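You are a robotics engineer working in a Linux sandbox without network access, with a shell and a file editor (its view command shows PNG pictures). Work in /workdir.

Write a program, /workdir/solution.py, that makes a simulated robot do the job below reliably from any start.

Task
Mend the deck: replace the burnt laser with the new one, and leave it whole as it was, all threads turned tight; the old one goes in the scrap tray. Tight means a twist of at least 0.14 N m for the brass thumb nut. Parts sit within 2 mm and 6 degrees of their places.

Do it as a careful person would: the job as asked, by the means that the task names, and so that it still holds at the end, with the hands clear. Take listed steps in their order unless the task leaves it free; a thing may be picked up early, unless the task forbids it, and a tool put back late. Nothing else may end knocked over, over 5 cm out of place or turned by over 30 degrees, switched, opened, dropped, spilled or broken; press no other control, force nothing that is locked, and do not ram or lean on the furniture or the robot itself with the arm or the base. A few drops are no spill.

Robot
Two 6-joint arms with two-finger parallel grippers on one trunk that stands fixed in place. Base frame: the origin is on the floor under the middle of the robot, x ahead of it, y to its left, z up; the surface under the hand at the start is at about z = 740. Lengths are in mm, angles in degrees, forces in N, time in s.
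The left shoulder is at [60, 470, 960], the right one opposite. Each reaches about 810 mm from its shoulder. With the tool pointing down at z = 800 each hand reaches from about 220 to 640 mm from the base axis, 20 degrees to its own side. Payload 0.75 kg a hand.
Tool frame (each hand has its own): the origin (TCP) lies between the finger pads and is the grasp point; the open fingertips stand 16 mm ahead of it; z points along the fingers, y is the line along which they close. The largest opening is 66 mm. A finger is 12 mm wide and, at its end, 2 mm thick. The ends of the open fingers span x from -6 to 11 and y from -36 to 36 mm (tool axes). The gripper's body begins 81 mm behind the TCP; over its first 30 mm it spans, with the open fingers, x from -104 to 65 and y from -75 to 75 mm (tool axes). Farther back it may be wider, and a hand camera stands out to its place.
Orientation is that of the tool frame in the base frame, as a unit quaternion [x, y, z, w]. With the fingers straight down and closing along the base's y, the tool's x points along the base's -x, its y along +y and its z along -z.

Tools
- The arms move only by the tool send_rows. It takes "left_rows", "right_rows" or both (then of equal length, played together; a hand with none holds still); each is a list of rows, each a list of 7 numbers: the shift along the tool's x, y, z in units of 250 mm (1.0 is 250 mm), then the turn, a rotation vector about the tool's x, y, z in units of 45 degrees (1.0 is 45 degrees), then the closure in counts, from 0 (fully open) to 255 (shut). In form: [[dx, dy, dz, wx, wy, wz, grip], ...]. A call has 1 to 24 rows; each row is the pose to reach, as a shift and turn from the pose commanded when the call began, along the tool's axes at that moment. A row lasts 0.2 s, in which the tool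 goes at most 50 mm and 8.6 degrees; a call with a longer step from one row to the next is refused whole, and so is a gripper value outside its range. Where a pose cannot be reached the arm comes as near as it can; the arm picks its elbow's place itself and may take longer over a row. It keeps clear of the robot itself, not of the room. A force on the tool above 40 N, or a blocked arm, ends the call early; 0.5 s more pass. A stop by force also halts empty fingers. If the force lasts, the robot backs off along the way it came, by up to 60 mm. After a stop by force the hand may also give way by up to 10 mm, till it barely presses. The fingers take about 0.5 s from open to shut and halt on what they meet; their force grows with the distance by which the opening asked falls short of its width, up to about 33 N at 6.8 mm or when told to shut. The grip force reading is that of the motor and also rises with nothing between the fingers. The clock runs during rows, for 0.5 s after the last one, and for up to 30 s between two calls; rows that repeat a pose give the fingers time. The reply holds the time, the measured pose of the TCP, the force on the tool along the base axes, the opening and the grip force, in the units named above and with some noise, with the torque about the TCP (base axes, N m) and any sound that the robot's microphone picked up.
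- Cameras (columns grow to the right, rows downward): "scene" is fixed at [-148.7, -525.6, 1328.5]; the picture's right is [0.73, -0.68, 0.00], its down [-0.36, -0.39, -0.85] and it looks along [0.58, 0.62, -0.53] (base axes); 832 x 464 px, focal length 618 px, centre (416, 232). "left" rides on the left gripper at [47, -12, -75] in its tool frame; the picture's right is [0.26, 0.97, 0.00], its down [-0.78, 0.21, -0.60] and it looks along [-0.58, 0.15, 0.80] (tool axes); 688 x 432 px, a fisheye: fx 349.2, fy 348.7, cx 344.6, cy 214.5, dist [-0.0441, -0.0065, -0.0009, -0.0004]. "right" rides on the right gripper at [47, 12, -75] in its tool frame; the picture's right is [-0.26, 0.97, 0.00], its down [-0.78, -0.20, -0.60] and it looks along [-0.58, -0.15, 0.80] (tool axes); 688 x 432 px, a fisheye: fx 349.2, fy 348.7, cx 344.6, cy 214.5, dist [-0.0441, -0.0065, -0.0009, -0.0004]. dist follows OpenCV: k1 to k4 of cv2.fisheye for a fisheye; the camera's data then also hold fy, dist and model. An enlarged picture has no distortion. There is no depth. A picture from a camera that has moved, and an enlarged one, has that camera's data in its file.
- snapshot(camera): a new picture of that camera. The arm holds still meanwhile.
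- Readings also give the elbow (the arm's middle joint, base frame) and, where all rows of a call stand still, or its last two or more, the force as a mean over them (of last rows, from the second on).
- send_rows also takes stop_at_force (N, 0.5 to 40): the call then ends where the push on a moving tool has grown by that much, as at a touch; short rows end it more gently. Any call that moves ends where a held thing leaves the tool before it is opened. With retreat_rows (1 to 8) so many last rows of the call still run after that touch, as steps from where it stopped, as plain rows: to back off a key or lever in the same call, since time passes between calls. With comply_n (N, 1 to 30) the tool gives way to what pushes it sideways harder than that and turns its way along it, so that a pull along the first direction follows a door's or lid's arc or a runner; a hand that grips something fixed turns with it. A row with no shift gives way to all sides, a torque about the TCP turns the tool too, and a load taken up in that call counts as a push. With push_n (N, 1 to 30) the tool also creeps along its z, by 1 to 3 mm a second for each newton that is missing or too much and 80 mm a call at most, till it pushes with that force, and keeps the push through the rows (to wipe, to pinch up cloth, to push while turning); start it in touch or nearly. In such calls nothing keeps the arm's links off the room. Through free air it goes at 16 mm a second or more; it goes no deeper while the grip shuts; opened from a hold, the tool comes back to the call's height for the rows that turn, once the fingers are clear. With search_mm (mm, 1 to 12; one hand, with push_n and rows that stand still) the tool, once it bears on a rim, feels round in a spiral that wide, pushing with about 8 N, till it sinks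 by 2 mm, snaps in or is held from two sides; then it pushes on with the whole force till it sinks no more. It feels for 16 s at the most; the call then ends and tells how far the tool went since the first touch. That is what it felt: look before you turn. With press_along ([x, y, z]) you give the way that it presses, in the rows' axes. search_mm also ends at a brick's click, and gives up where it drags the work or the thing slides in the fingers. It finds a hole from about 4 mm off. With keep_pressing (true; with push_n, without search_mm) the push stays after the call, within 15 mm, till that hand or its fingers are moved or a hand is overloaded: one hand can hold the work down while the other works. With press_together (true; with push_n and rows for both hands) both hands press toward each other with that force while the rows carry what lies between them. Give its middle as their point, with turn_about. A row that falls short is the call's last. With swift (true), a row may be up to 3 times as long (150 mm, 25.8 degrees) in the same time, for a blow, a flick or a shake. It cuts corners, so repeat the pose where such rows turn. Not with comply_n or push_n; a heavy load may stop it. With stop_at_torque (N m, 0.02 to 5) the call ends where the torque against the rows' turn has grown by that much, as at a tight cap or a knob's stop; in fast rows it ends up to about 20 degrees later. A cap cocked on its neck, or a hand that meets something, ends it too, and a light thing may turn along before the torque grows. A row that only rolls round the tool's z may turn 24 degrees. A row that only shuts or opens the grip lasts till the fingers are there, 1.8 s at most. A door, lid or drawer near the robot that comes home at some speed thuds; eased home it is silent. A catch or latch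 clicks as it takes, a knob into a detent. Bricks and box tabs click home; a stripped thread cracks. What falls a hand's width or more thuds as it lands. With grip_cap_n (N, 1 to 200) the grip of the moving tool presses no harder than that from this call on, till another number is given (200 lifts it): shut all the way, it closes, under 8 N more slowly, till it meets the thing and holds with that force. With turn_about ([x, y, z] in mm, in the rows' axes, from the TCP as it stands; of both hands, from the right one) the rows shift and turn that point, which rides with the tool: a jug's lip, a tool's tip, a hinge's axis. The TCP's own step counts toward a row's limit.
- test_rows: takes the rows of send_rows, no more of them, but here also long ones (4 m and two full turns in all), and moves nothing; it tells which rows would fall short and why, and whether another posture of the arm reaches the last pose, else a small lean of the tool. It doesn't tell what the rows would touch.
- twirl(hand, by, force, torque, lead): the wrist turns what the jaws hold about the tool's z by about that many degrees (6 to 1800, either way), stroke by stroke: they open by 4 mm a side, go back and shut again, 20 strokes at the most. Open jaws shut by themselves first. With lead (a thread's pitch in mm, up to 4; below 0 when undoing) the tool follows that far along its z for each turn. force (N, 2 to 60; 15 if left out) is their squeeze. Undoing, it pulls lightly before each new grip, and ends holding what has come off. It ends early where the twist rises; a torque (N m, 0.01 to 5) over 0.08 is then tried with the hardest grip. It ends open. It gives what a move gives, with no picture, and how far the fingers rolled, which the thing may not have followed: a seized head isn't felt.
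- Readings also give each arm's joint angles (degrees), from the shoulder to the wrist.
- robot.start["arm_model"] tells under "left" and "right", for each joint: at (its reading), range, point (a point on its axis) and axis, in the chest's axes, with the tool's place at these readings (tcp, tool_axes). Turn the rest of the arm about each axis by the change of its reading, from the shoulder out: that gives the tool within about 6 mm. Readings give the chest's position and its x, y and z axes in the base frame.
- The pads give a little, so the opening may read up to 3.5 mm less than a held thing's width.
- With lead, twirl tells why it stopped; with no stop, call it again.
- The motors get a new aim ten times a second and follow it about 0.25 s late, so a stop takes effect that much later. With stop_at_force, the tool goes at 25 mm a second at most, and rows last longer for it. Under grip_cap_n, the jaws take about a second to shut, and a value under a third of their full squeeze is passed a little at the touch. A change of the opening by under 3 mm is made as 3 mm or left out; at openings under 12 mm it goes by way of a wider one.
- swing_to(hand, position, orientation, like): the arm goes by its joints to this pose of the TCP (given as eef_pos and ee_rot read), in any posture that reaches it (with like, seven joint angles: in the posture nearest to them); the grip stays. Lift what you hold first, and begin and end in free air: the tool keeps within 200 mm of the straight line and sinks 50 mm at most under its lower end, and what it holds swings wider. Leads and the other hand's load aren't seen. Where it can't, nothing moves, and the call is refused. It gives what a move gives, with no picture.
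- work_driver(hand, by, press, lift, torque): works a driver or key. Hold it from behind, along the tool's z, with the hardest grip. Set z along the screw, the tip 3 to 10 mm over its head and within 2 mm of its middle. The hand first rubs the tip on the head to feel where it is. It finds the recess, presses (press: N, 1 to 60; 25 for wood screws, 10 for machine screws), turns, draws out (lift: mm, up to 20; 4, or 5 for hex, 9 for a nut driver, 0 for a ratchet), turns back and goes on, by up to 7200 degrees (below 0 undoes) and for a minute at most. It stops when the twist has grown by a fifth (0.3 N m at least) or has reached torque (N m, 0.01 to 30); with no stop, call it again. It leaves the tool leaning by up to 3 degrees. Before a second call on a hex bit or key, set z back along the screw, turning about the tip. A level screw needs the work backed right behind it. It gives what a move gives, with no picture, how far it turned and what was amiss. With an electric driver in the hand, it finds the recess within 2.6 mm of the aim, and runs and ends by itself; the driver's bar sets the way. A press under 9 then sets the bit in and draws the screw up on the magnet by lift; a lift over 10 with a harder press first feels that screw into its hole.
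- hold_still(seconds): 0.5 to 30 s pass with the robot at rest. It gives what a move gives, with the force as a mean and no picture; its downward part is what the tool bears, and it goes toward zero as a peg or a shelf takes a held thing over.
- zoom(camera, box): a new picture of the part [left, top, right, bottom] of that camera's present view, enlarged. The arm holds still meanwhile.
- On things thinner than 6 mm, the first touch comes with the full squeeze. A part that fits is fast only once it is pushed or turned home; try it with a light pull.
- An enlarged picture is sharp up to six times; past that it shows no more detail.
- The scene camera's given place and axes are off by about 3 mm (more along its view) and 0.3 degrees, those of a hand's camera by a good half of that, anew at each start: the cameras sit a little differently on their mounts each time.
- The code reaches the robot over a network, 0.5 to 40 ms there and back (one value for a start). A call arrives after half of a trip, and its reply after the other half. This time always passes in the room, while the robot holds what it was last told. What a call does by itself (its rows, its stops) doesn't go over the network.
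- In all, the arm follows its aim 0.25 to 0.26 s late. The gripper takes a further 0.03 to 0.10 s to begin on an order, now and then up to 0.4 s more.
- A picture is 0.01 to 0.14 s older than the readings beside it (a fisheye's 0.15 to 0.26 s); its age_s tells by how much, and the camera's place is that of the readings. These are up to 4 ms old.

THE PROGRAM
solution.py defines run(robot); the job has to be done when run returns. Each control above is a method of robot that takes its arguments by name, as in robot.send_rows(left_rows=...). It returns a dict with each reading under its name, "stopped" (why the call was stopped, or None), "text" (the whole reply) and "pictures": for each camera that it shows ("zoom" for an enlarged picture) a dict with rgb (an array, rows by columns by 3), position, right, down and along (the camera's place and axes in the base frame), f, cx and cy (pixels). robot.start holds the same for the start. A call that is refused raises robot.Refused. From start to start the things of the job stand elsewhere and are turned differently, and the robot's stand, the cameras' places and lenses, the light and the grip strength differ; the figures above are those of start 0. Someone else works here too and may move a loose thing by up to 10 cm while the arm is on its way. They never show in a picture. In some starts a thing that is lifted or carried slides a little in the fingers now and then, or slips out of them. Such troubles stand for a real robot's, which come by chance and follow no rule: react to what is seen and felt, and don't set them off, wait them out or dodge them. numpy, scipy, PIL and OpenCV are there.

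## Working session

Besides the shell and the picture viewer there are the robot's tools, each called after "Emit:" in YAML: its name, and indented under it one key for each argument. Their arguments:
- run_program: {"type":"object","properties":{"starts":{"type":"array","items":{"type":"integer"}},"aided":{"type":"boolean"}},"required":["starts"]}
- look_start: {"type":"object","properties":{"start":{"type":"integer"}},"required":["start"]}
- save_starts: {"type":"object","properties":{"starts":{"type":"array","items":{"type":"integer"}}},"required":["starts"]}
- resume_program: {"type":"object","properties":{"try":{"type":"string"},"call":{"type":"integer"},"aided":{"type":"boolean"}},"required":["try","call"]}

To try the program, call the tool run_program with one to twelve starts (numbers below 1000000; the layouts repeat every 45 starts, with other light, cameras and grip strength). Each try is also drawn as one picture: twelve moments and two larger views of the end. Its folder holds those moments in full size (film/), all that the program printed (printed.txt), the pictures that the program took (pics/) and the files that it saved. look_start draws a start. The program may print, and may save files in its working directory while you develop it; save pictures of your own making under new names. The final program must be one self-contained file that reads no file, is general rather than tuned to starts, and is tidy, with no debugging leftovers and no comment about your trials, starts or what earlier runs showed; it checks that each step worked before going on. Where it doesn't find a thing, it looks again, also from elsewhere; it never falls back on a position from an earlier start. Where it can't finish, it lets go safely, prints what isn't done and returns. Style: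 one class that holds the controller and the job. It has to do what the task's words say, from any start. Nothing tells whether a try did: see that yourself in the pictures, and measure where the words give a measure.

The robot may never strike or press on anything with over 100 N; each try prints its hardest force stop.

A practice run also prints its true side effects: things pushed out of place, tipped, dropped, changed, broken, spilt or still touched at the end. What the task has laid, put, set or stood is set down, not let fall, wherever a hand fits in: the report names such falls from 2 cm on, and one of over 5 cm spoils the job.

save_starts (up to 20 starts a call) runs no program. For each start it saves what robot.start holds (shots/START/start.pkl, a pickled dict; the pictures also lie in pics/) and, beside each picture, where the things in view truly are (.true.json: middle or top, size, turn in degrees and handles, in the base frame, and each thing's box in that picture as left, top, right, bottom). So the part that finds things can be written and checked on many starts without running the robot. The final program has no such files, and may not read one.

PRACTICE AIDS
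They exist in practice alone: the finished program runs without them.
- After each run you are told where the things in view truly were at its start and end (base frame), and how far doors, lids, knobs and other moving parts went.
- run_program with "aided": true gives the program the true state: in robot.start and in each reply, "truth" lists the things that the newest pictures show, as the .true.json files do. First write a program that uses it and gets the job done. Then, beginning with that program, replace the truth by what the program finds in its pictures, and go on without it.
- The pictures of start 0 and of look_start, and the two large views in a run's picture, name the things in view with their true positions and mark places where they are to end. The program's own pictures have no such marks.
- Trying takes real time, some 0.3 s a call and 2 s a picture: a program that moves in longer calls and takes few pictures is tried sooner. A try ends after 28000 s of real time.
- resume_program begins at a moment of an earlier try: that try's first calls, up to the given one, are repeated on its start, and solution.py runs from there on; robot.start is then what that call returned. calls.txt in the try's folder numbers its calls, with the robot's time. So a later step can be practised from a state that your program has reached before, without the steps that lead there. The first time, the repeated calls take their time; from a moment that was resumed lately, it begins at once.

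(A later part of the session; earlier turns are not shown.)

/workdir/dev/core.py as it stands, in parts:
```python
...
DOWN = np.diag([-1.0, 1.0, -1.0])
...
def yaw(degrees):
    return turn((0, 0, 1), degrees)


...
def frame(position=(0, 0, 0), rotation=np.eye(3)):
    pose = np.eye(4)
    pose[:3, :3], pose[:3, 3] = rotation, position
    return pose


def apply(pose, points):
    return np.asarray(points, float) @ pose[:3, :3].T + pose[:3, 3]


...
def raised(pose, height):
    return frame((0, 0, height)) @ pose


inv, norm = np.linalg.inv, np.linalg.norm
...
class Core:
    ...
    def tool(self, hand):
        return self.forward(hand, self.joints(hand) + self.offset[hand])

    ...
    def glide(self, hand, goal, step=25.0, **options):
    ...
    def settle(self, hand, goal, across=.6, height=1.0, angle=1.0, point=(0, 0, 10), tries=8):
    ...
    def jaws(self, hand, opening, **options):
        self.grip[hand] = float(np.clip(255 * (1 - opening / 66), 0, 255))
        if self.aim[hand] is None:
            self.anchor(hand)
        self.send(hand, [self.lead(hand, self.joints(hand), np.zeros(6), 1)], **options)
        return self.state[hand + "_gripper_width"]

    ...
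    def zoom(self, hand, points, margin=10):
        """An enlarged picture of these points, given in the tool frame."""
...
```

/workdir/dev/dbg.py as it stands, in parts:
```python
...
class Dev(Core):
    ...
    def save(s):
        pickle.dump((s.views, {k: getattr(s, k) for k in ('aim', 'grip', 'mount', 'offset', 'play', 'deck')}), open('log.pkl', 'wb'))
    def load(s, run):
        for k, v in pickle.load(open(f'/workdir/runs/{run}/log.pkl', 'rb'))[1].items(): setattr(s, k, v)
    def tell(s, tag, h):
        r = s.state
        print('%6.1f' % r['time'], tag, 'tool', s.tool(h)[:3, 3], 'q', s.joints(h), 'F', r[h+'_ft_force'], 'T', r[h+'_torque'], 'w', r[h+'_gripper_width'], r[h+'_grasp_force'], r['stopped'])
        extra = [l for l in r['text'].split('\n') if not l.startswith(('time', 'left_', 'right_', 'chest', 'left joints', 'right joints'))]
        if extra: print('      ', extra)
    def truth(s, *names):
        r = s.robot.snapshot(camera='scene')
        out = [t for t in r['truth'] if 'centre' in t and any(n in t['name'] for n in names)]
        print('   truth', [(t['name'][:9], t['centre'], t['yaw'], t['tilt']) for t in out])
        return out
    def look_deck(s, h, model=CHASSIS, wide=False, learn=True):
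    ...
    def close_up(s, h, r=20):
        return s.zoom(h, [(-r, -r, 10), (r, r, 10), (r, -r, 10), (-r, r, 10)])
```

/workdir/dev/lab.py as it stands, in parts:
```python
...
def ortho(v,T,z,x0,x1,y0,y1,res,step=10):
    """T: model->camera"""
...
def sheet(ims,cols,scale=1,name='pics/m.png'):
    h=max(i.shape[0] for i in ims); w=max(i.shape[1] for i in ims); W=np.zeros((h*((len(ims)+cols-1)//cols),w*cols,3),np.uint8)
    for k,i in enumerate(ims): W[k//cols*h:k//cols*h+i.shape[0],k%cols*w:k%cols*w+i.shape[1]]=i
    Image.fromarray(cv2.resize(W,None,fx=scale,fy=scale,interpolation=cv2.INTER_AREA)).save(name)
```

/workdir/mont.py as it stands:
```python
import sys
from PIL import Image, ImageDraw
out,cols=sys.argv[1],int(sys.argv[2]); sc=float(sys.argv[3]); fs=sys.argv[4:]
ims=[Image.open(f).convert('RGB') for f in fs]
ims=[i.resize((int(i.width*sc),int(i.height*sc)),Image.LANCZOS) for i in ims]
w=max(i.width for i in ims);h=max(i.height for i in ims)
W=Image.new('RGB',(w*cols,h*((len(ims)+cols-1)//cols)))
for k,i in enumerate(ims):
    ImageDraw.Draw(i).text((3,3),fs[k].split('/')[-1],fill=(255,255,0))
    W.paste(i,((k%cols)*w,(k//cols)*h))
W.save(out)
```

View /workdir/pics/m.png

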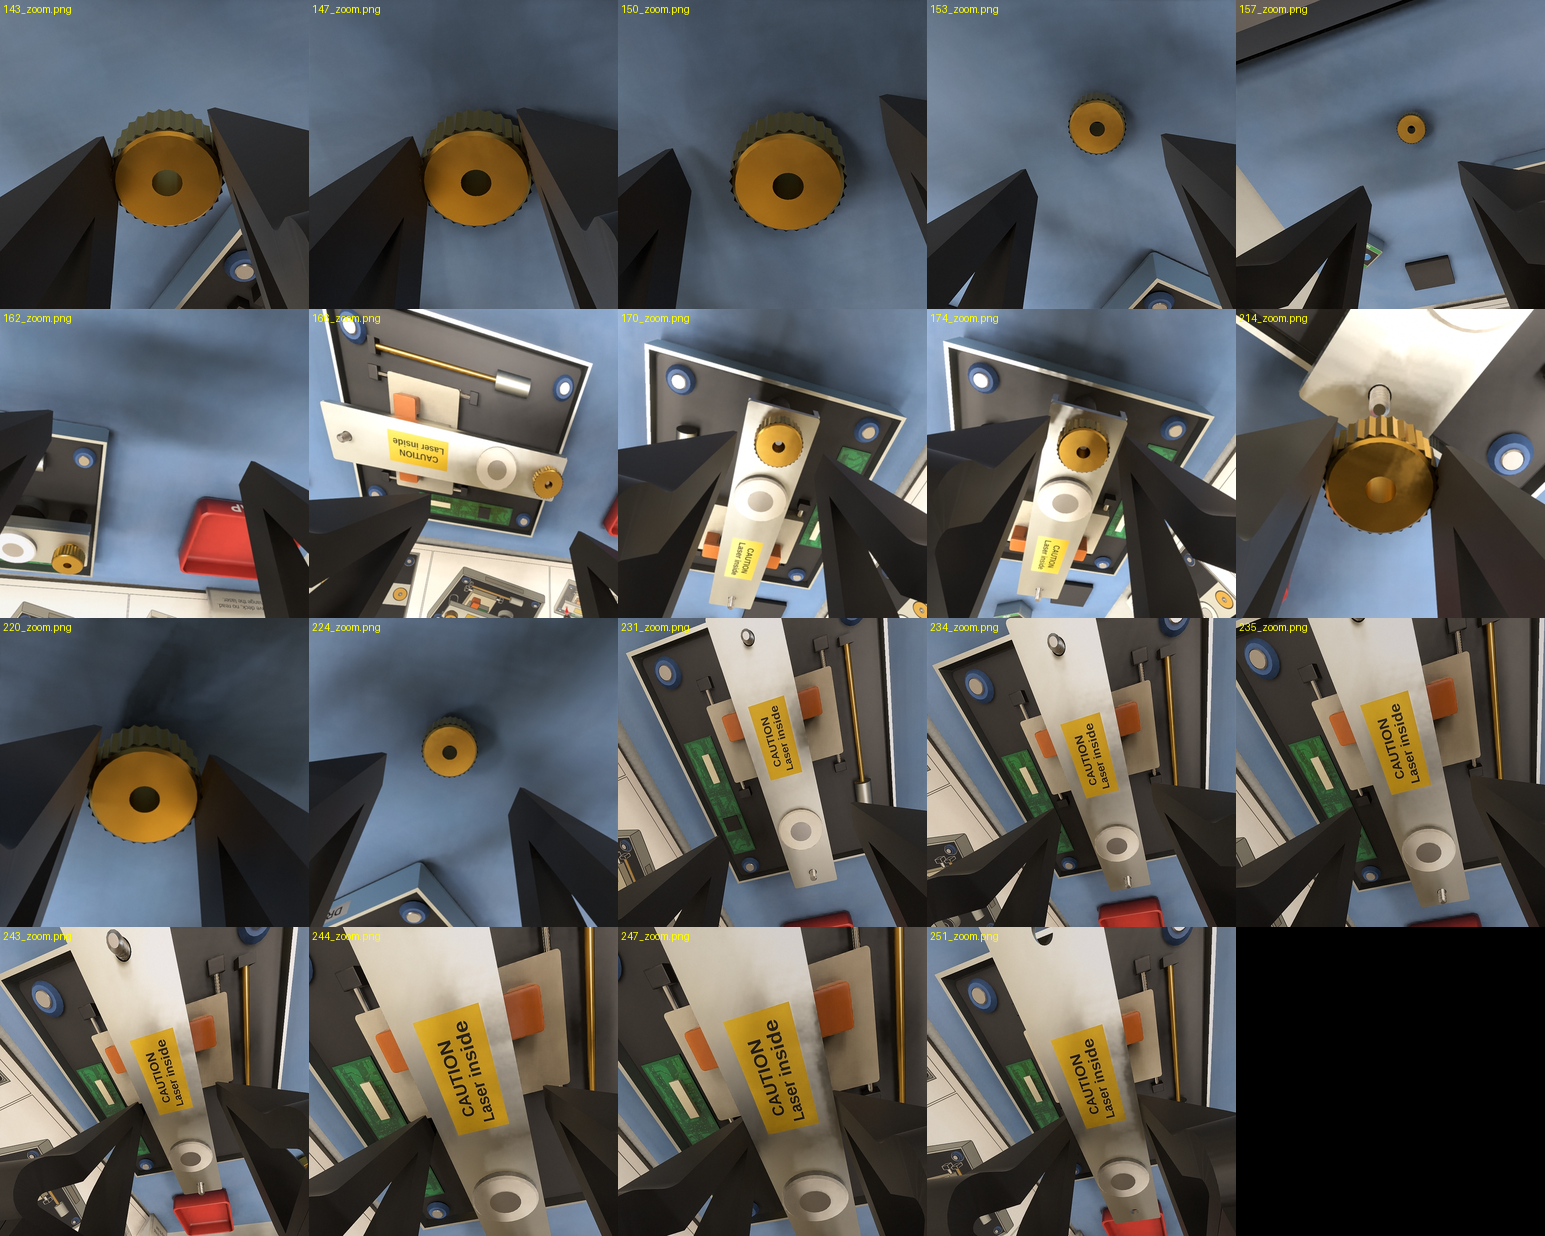

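```bash
cd /workdir && ls runs/005_start0/pics runs/006_start0/pics | tr '\n' ' '; python3 mont.py pics/m.png 3 0.6 $(ls runs/005_start0/pics/*zoom.png | head -6)
```

```text
runs/005_start0/pics: 000_left.json 000_left.png 000_right.json 000_right.png 000_scene.json 000_scene.png 003_zoom.json 003_zoom.png 004_zoom.json 004_zoom.png 005_zoom.json 005_zoom.png 006_zoom.json 006_zoom.png 007_zoom.json 007_zoom.png 008_zoom.json 008_zoom.png 009_zoom.json 009_zoom.png 012_right.json 012_right.png 013_zoom.json 013_zoom.png 015_right.json 015_right.png 016_zoom.json 016_zoom.png 018_right.json 018_right.png 019_zoom.json 019_zoom.png 022_right.json 022_right.png 023_zoom.json 023_zoom.png  runs/006_start0/pics: 000_left.json 000_left.png 000_right.json 000_right.png 000_scene.json 000_scene.png 
```

View /workdir/pics/m.png

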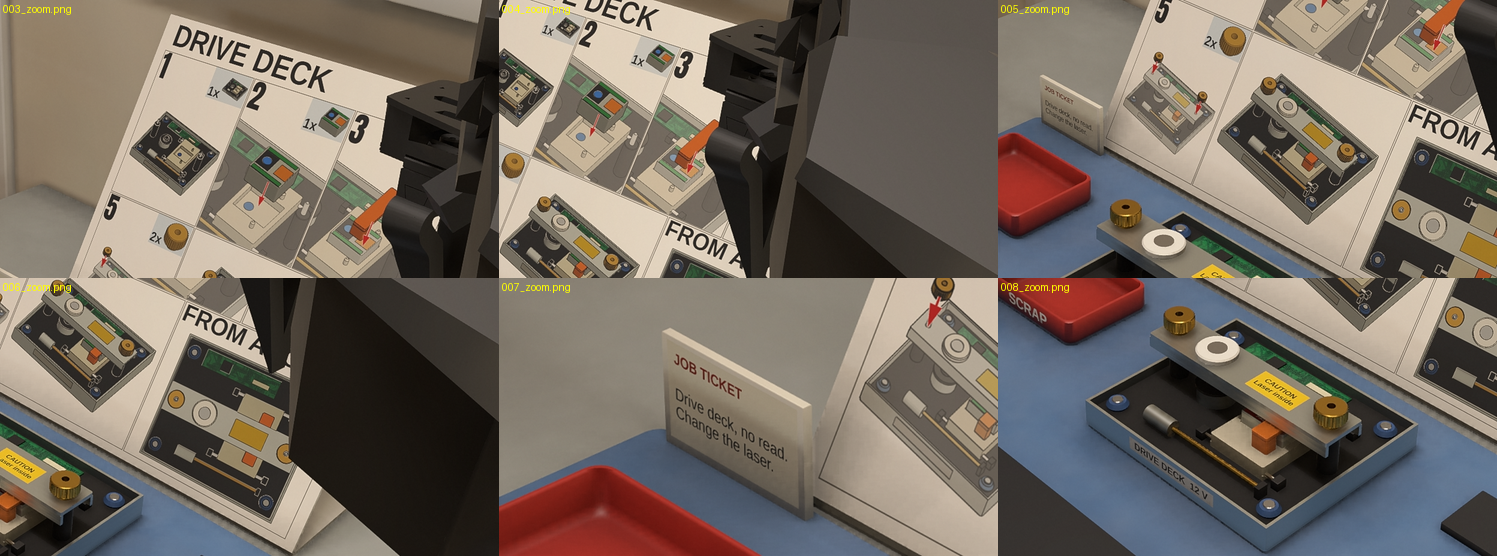

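```bash
cd /workdir/dev && cat > e10.py <<'E'
def run(robot):
    d=Dev(robot); d.load('013_start0')
    try:
        at=lambda x,y,z,a=0: d.deck@frame((x,y,z),yaw(a)@DOWN)
        def shot(h,x0,x1,y0,y1,z0=20,z1=40):
            d.zoom(h,apply(inv(d.tool(h))@d.deck,[(x,y,z) for x in (x0,x1) for y in (y0,y1) for z in (z0,z1)]),4)
        def views(h,poses):
            for p in poses:
                d.glide(h,at(*p)); d.look_deck(h); shot(h,-40,40,-52,5)
        h='right'
        d.close_up(h,45)
        d.glide(h,at(-125,0,90,90)); d.close_up(h,45)
        d.glide(h,at(-125,0,14,90),step=10); d.tell('down',h); d.truth('bridge')
        d.jaws(h,66); d.glide(h,at(-125,0,60,90)); d.close_up(h,60); d.glide(h,at(-125,20,130,90)); d.close_up(h,70); d.truth('bridge')
        views(h,[(0,-10,110,90),(0,-26,100,0),(0,-26,100,180),(0,-36,70,90)])
        d.glide(h,at(0,-32.4,46,90),step=6); d.settle(h,at(0,-32.4,45,90),tries=3); d.look_deck(h); shot(h,-40,40,-52,5)
        d.jaws(h,0); d.tell('grip',h); shot(h,-40,40,-52,5); d.truth('clip','deck')
        for k in range(3):
            d.glide(h,raised(d.tool(h),6),step=3); d.tell('up',h); d.truth('clip','deck')
        d.glide(h,at(0,-36,100,90)); d.look_deck(h); d.close_up(h,35); d.truth('clip','deck')
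        d.glide(h,at(-20,-130,100,90)); d.close_up(h,35); d.glide(h,at(-20,-130,17,90),step=10); d.tell('down',h)
        d.jaws(h,66); d.glide(h,at(-20,-130,50,90)); d.close_up(h,40); d.glide(h,at(-20,-130,100,90)); d.close_up(h,50); d.truth('clip')
        views(h,[(0,-10,110,90),(0,-26,100,0),(0,-26,70,90)])
        d.jaws(h,42); d.glide(h,at(0,-22,46,90),step=6); d.settle(h,at(0,-22,45,90),tries=3); d.look_deck(h); shot(h,-40,40,-52,5)
        d.jaws(h,0); d.tell('grip',h); shot(h,-40,40,-52,5); d.truth('burnt','deck')
        d.glide(h,at(0,-26,70,90),step=4); d.tell('up',h); d.look_deck(h); shot(h,-40,40,-52,5); d.truth('burnt','deck')
        d.glide(h,at(0,-26,100,90)); d.close_up(h,30); d.glide(h,at(50,-130,100,90)); d.glide(h,at(50,-120,24,90),step=10); d.tell('down',h)
        d.jaws(h,50); d.glide(h,at(50,-120,100,90)); d.close_up(h,40); d.jaws(h,66)
        views(h,[(0,-10,110,90),(0,-26,100,0),(0,-26,100,180),(0,-26,60,90)])
        d.glide(h,at(0,-26,120,90)); d.glide(h,frame((345,-270,850),yaw(35)@DOWN)); d.close_up(h,45); d.glide(h,frame((345,-270,800),yaw(35)@DOWN)); d.close_up(h,35); d.truth('laser')
    finally: d.save()
E
cd .. && cat dev/core.py dev/dbg.py dev/e10.py > solution.py; tail -1 runs/013_start0/calls.txt
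```

```text
211 283.4 s snapshot
```

```bash
cd /workdir && sed -i 's/(-20,-130,/(-35,-122,/g; s/(50,-130,/(60,-114,/g; s/(50,-120,/(60,-114,/g' dev/e10.py && cat dev/core.py dev/dbg.py dev/e10.py > solution.py
```

```text
(no output)
```

Emit:
resume_program:
  try: "013_start0"
  call: 211
  aided: true

```text
start 0: the program ran to its end; ended at 392 s after 129 calls; force stops 0; side effects: none; picture: runs/014_start0/film.png
truly, at the start (base frame, mm): new laser middle [345.0, -270.0, 756.0], turned -145.0 degrees; clamp bridge middle [365.0, -40.0, 798.0], turned -90.0 degrees; laser clip middle [365.0, -76.0, 782.0], turned -90.0 degrees; brass thumb nut middle [365.0, 30.0, 808.0], turned -90.0 degrees; brass thumb nut middle [365.0, -110.0, 808.0], turned -90.0 degrees; burnt laser middle [365.0, -66.0, 776.0], turned -90.0 degrees; scrap tray top [380.0, 175.0, 752.0], turned -90.0 degrees; drive deck chassis middle [365.0, -40.0, 779.0], turned -90.0 degrees; scrap tray middle [380.0, 175.0, 759.0], turned -90.0 degrees; blue job tray middle [325.0, -40.0, 767.0], turned -90.0 degrees; leaflet middle [583.0, -13.0, 873.0], turned -89.0 degrees
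truly, at the end (base frame, mm): new laser middle [345.0, -270.0, 756.0], turned -145.0 degrees; clamp bridge middle [239.0, -47.0, 756.0], turned -90.0 degrees; laser clip middle [329.0, -167.0, 755.0], turned -90.0 degrees; brass thumb nut middle [244.0, 91.0, 755.0], turned -63.0 degrees; brass thumb nut middle [245.0, -186.0, 755.0], turned -152.0 degrees; burnt laser middle [423.0, -158.0, 756.0], turned -90.0 degrees; scrap tray top [380.0, 175.0, 752.0], turned -90.0 degrees; drive deck chassis middle [364.0, -42.0, 779.0], turned -90.0 degrees; blue job tray middle [325.0, -40.0, 767.0], turned -90.0 degrees; scrap tray middle [380.0, 175.0, 759.0], turned -90.0 degrees; leaflet middle [583.0, -13.0, 873.0], turned -89.0 degrees
39.05  80.97  -2.11  57.79 -38.25] F [1.8, 3.4, -7.7] T [0.32, -0.18, -0.05] w 57.4 33.0 None
   truth [('laser cli', [363.0, -79.0, 793.0], -90.0, 0), ('drive dec', [364.0, -41.0, 779.0], -90.0, 0)]
 321.7 up tool [363.32 -75.75 809.33] q [ 54.02  38.42  81.06  -2.23  58.36 -38.17] F [1.7, 2.0, -8.1] T [0.31, -0.16, -0.03] w 57.4 32.9 None
   truth [('laser cli', [363.0, -80.0, 798.0], -90.0, 1), ('drive dec', [364.0, -41.0, 779.0], -90.0, 0)]
 323.8 look right 0.76 [ 0.33 -0.23 -0.77] [-0.01  0.07  0.14] at [ -1.52 -37.07  99.39]
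   truth [('laser cli', [363.0, -81.0, 837.0], -90.0, 0), ('drive dec', [364.0, -41.0, 779.0], -90.0, 0)]
 328.7 down tool [ 329.08 -162.1   767.22] q [ 50.45  29.63 108.2   -2.12  39.18 -41.59] F [2.2, 3.4, 4.7] T [-0.24, 0.25, -0.06] w 57.4 33.5 None
   truth [('laser cli', [329.0, -167.0, 755.0], -90.0, 0)]
 336.1 look right 0.76 [0.23 0.59 0.37] [-0.03  0.01 -0.03] at [ -1.21 -11.41 109.4 ]
 340.4 look right 0.74 [-0.35 -0.61 -0.1 ] [0.27 0.11 0.2 ] at [ -1.41 -27.72  99.41]
 344.8 look right 0.76 [0.18 0.29 0.46] [-0.19 -0.11 -0.09] at [  0.03 -28.19  68.84]
 349.7 settle right 3 [ 1.26  1.43  2.29  0.45 -0.08 -0.08]
 350.7 look right 0.74 [-0.19  0.16  0.42] [-0.03 -0.15  0.05] at [ -1.54 -23.39  42.83]
 352.1 grip tool [364.04 -64.   790.84] q [ 54.85  41.94  78.39  -2.45  57.44 -36.95] F [-1.5, -3.6, 0.5] T [0.32, -0.18, -0.03] w 30.8 32.7 None
   truth [('burnt las', [363.0, -68.0, 777.0], -90.0, 0), ('drive dec', [364.0, -41.0, 779.0], -90.0, 0)]
 355.2 up tool [362.41 -67.85 815.65] q [ 54.65  38.99  78.69  -2.18  60.41 -37.31] F [1.0, 3.9, -7.5] T [0.24, -0.25, 0.07] w 30.8 33.3 None
 356.2 look right 0.76 [ 0.55  0.48 -0.69] [-0.01 -0.02  0.12] at [ -1.93 -27.29  67.33]
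   truth [('burnt las', [362.0, -71.0, 801.0], -90.0, 0), ('drive dec', [364.0, -42.0, 779.0], -90.0, 0)]
 362.2 down tool [ 423.81 -155.17  771.7 ] q [ 42.42  39.49  87.42  -2.02  50.92 -49.42] F [2.2, 2.8, 4.7] T [-0.2, 0.26, -0.08] w 30.8 33.2 None
 369.2 look right 0.76 [0.04 0.14 0.14] [-0.09  0.09  0.03] at [ -2.81 -11.16 108.06]
 373.6 look right 0.75 [ 0.35 -0.44 -0.3 ] [ 0.29  0.09 -0.1 ] at [ -0.49 -28.03  99.22]
 380.8 look right 0.77 [-0.09 -0.44 -0.2 ] [ 0.08 -0.06  0.02] at [  0.1  -27.6   99.13]
 385.1 look right 0.75 [0.02 0.55 0.52] [-0.29  0.02 -0.03] at [ -0.22 -27.58  59.93]
   truth [('new laser', [345.0, -270.0, 756.0], -145.0, 0), ('laser cli', [329.0, -167.0, 755.0], -90.0, 0), ('burnt las', [423.0, -158.0, 756.0], -90.0, 0)]
```

```bash
cd /workdir; head -16 runs/014_start0/printed.txt | cut -c1-180; ls runs/014_start0/pics/*zoom.png | wc -l; python3 mont.py pics/m.png 6 0.38 $(ls runs/014_start0/pics/*zoom.png | tail -n 45 | head -24); python3 mont.py pics/m2.png 6 0.38 $(ls runs/014_start0/pics/*zoom.png | tail -n 21)
```

```text
 287.3 down tool [238.97 -42.66 762.34] q [ 68.7   38.14  92.43  -1.86  47.28 -23.55] F [-3.4, -11.2, 5.5] T [-0.35, 0.05, -0.01] w 33.2 32.5 None
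   truth [('clamp bri', [239.0, -47.0, 758.0], -90.0, 1)]
   truth [('clamp bri', [239.0, -47.0, 756.0], -90.0, 0)]
 295.6 look right 0.76 [ 0.19 -0.32  0.07] [0.05 0.19 0.25] at [ -1.57 -11.63 108.21]
 299.9 look right 0.74 [ 0.2  -0.39 -0.08] [0.16 0.15 0.02] at [ -0.38 -27.21  99.21]
 307.2 look right 0.77 [-0.1   0.1  -0.26] [ 0.16 -0.17 -0.09] at [  1.66 -25.47 102.08]
 311.5 look right 0.75 [0.16 0.28 0.51] [-0.33 -0.02  0.08] at [ -0.53 -36.91  69.17]
 315.2 settle right 3 [ 0.63  0.96  0.06  0.09 -0.07 -0.16]
 316.3 look right 0.74 [-0.01  0.38  0.09] [-0.02  0.1  -0.06] at [ -0.63 -33.06  44.63]
 317.7 grip tool [364.77 -73.17 792.63] q [ 53.96  40.37  80.99  -1.93  56.09 -38.32] F [4.0, 4.3, 1.7] T [-0.38, 0.15, 0.03] w 57.4 32.8 None
   truth [('laser cli', [364.0, -77.0, 782.0], -90.0, 0), ('drive dec', [364.0, -41.0, 779.0], -90.0, 0)]
 319.7 up tool [363.99 -74.53 798.13] q [ 54.01  39.76  80.94  -2.13  57.12 -38.2 ] F [4.1, 4.5, -7.1] T [0.32, -0.11, -0.02] w 57.4 33.1 None
       ['heard: pop']
   truth [('laser cli', [364.0, -79.0, 787.0], -90.0, 0), ('drive dec', [364.0, -41.0, 779.0], -90.0, 0)]
 320.7 up tool [363.75 -75.07 804.18] q [ 53.98  39.05  80.97  -2.11  57.79 -38.25] F [1.8, 3.4, -7.7] T [0.32, -0.18, -0.05] w 57.4 33.0 None
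   truth [('laser cli', [363.0, -79.0, 793.0], -90.0, 0), ('drive dec', [364.0, -41.0, 779.0], -90.0, 0)]
43
```

View /workdir/pics/m.png

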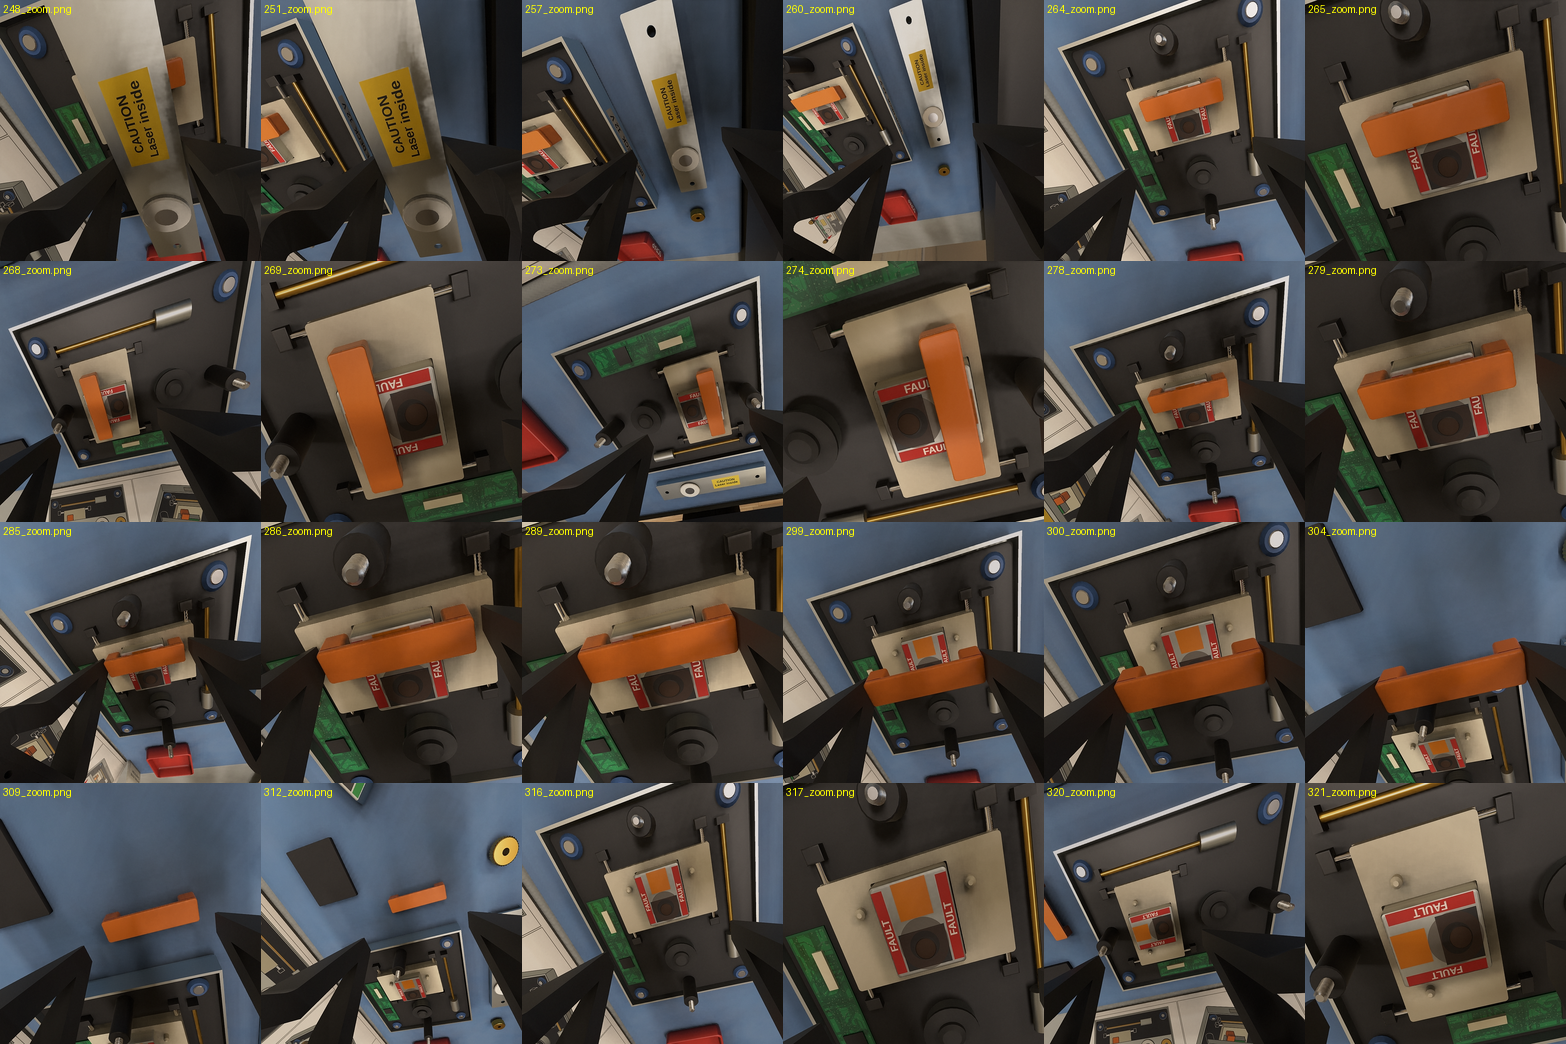

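View /workdir/pics/m2.png

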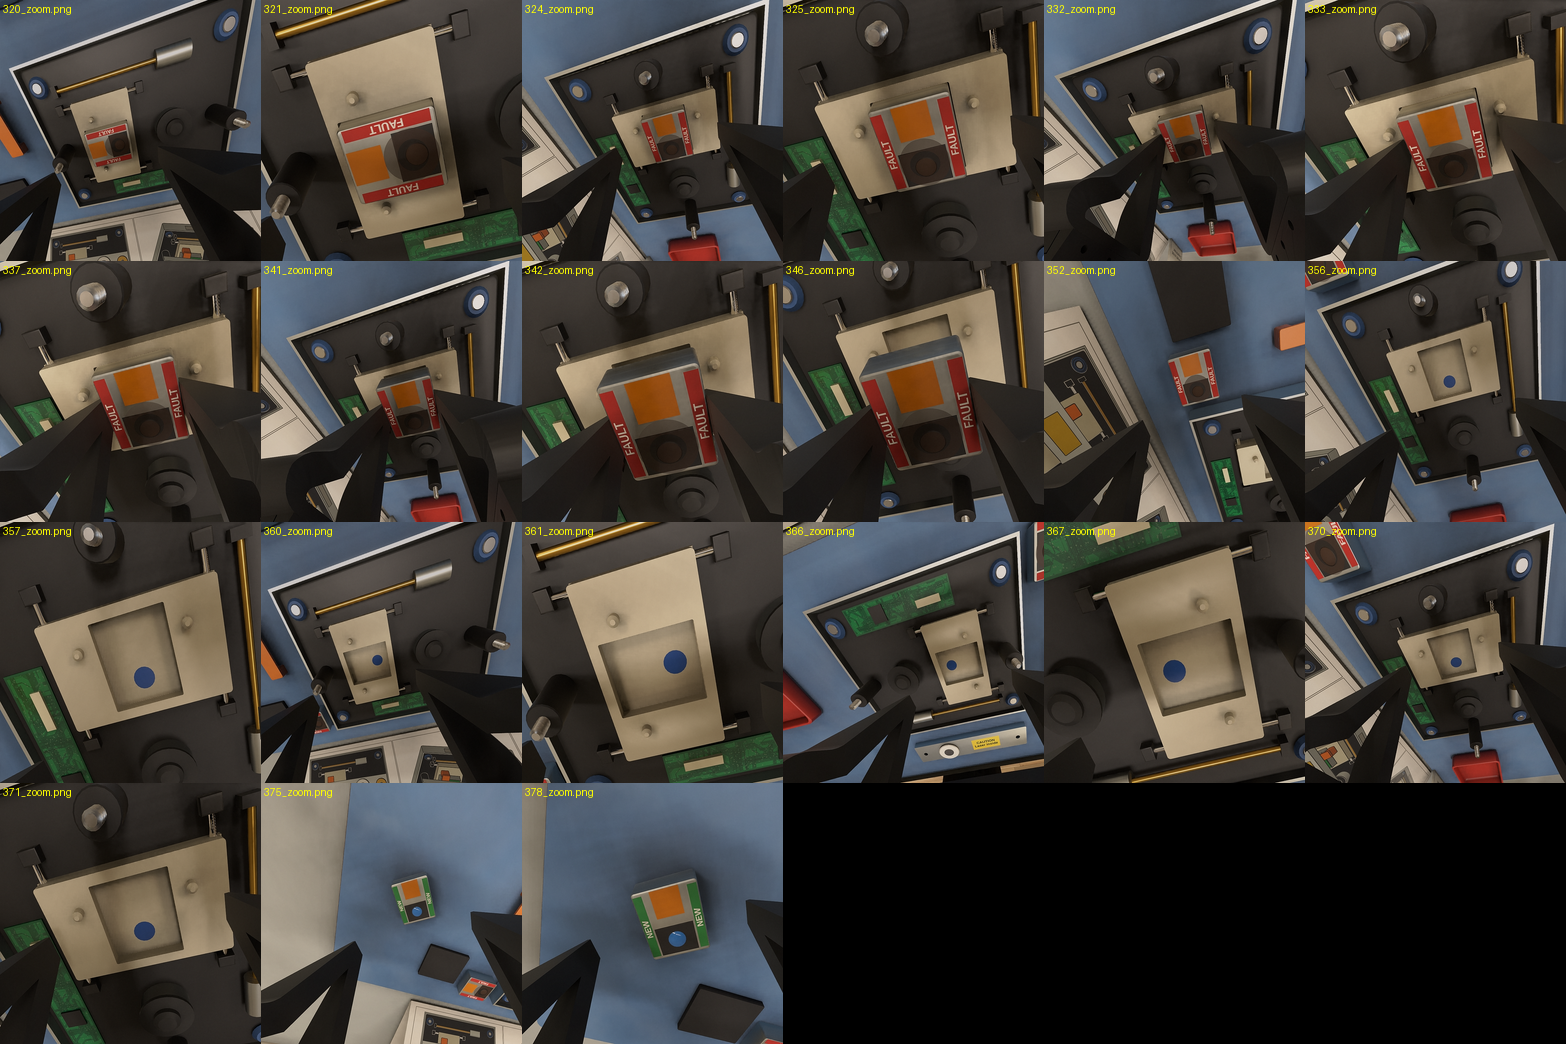

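```bash
cd /workdir/dev && cat > t3.py <<'E'
from lab import *
V,S=pickle.load(open('/workdir/runs/014_start0/log.pkl','rb'))
D=S['deck']
for i,v in enumerate(V): print(i,round(v['t'],1),'T' in v,(inv(D)@v['tool'])[:3,3],v['width'],end=' | ')
print()
g=lambda i,z,*a: ortho(V[i],inv(V[i]['tool']@V[i]['mount'])@D,z,*a)
ims=[g(i,27,-46,46,-56,8,.125,5) for i in (34,36,38)]
os.chdir('/workdir'); sheet(ims,3)
E
python3 t3.py
```

```text
0 282.4 False [-1.67 -1.34 81.18] 33.2 | 1 285.1 False [-124.56   -1.94   89.36] 33.2 | 2 290.5 False [-125.92   -1.95   61.12] 66.0 | 3 292.7 False [-125.82   18.1   131.42] 66.0 | 4 295.6 True [ -1.57 -11.63 108.21] 66.0 | 5 295.6 False [ -1.57 -11.63 108.21] 66.0 | 6 299.9 True [ -0.38 -27.21  99.21] 66.0 | 7 299.9 False [ -0.38 -27.21  99.21] 66.0 | 8 307.2 True [  1.66 -25.47 102.08] 66.0 | 9 307.2 False [  1.66 -25.47 102.08] 66.0 | 10 311.5 True [ -0.53 -36.91  69.17] 66.0 | 11 311.5 False [ -0.53 -36.91  69.17] 66.0 | 12 316.3 True [ -0.63 -33.06  44.63] 66.0 | 13 316.3 False [ -0.63 -33.06  44.63] 66.0 | 14 318.7 False [ -0.22 -33.15  44.62] 57.4 | 15 323.8 True [ -1.52 -37.07  99.39] 57.4 | 16 323.8 False [ -1.52 -37.07  99.39] 57.4 | 17 326.3 False [ -36.   -121.12  102.81] 57.4 | 18 331.4 False [ -35.95 -122.82   53.05] 66.0 | 19 333.4 False [ -36.02 -122.4   103.13] 66.0 | 20 336.1 True [ -1.21 -11.41 109.4 ] 66.0 | 21 336.1 False [ -1.21 -11.41 109.4 ] 66.0 | 22 340.4 True [ -1.41 -27.72  99.41] 66.0 | 23 340.4 False [ -1.41 -27.72  99.41] 66.0 | 24 344.8 True [  0.03 -28.19  68.84] 66.0 | 25 344.8 False [  0.03 -28.19  68.84] 66.0 | 26 350.7 True [ -1.54 -23.39  42.83] 42.0 | 27 350.7 False [ -1.54 -23.39  42.83] 42.0 | 28 353.2 False [ -0.96 -24.    42.84] 30.8 | 29 356.2 True [ -1.93 -27.29  67.33] 30.8 | 30 356.2 False [ -1.93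 -27.29  67.33] 30.8 | 31 358.5 False [ -2.62 -27.49  99.75] 30.8 | 32 365.8 False [  58.62 -116.25   99.84] 49.8 | 33 369.2 True [ -2.81 -11.16 108.06] 65.8 | 34 369.2 False [ -2.81 -11.16 108.06] 65.8 | 35 373.6 True [ -0.49 -28.03  99.22] 65.8 | 36 373.6 False [ -0.49 -28.03  99.22] 65.8 | 37 380.8 True [  0.1  -27.6   99.13] 65.8 | 38 380.8 False [  0.1  -27.6   99.13] 65.8 | 39 385.1 True [ -0.22 -27.58  59.93] 65.8 | 40 385.1 False [ -0.22 -27.58  59.93] 65.8 | 41 390.0 False [ -20.23 -228.47  107.32] 65.8 | 42 392.2 False [ -20.54 -229.84   53.99] 65.8 | 
```

View /workdir/pics/m.png

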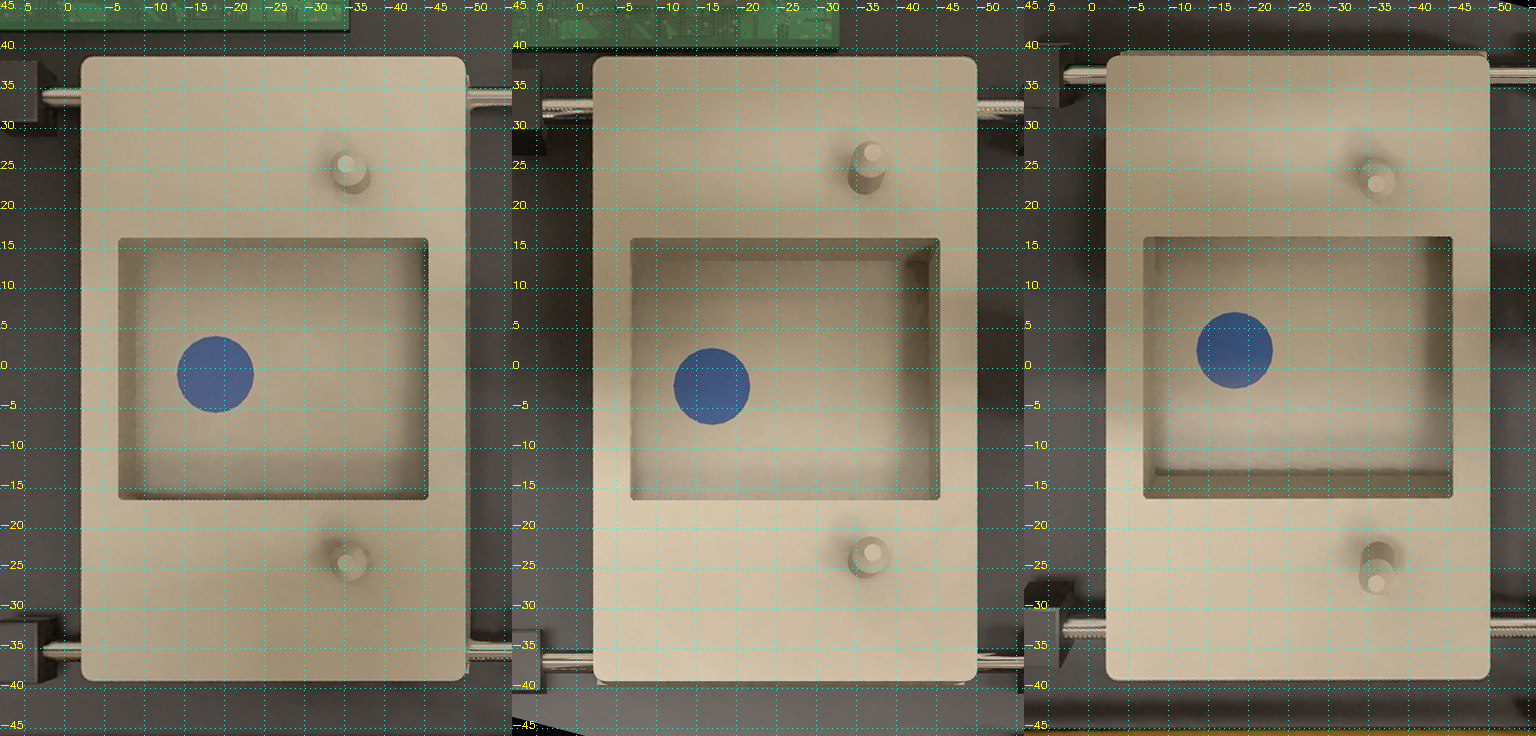

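```bash
cd /workdir/dev && cat > t3.py <<'E'
from lab import *
V,S=pickle.load(open('/workdir/runs/014_start0/log.pkl','rb'))
D=S['deck']
g=lambda i,z,*a: ortho(V[i],inv(V[i]['tool']@V[i]['mount'])@D,z,*a)
ims=[g(i,z,-24,24,-50,-2,.125,5) for i,z in ((21,34),(23,34),(21,37),(23,37))]
ims+=[g(i,40,-33,33,-58,-10,.125,5) for i in (5,7,9)]
N=frame((345,-270,748),yaw(-55))@frame((0,26,-20))
ims+=[ortho(V[42],inv(V[42]['tool']@V[42]['mount'])@N,35,-33,33,-50,-2,.125,5)]
os.chdir('/workdir'); sheet(ims,4)
E
python3 t3.py
```

```text
(no output)
```

View /workdir/pics/m.png

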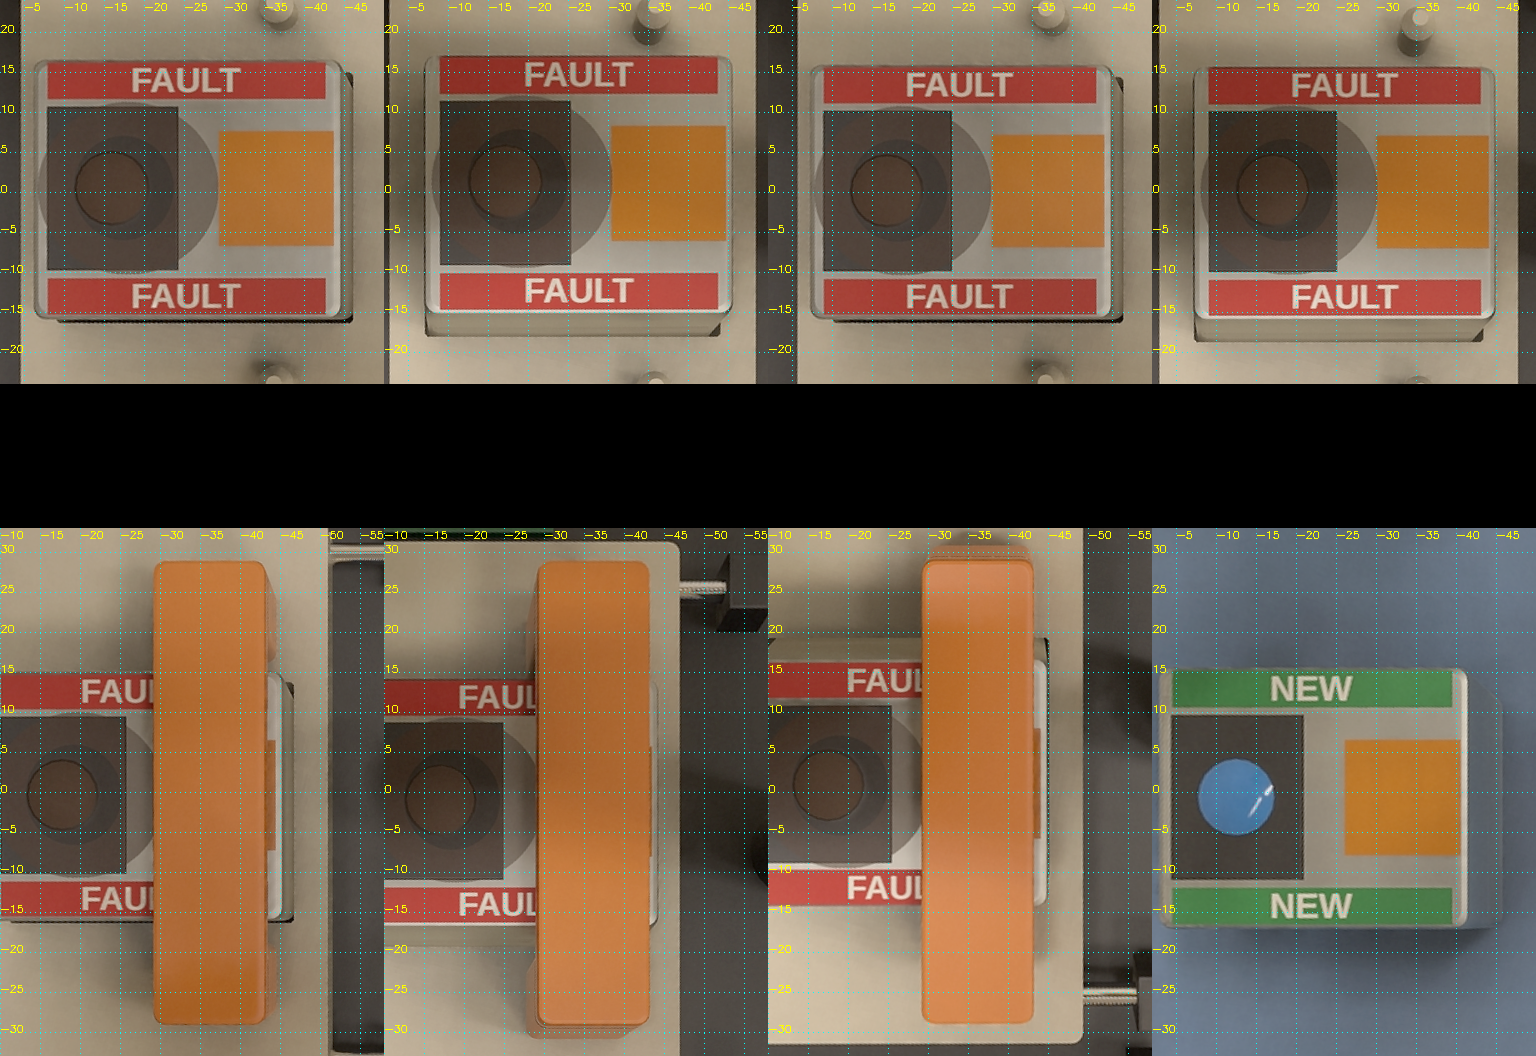

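```bash
cd /workdir/dev && cat > t3.py <<'E'
from lab import *
V,S=pickle.load(open('/workdir/runs/013_start0/log.pkl','rb'))
V2,S=pickle.load(open('/workdir/runs/014_start0/log.pkl','rb'))
V0,S=pickle.load(open('/workdir/runs/011_start0/log.pkl','rb'))
D=S['deck']
g=lambda v,z,*a: ortho(v,inv(v['tool']@v['mount'])@D,z,*a)
print([(i,round(v['t']),'T' in v) for i,v in enumerate(V)])
ims=[g(V[i],53,-21,21,-88,88,.125,5) for i in (7,12)]
row=[g(V[7],58.5,-20,20,12,52,.125,5),g(V[13],58.5,-20,20,12,52,.125,5),g(V2[4],62,-20,20,-85,-55,.125,5),g(V2[6],62,-20,20,-85,-55,.125,5),g(V2[4],53,-20,20,-85,-55,.125,5)]
ims.append(np.hstack(row))
ims.append(np.hstack([g(V0[i],67,-15,15,-85,-55,.1,5) for i in (4,6)]+[g(V[i],67,-15,15,55,85,.1,5) for i in (8,9)]))
os.chdir('/workdir'); sheet(ims,1)
E
python3 t3.py
```

```text
[(0, 155, False), (1, 158, False), (2, 160, False), (3, 162, False), (4, 165, False), (5, 173, False), (6, 175, True), (7, 181, True), (8, 184, True), (9, 248, False), (10, 257, False), (11, 261, False), (12, 270, True), (13, 272, True), (14, 272, False), (15, 278, True), (16, 278, False), (17, 280, False), (18, 283, True)]
```

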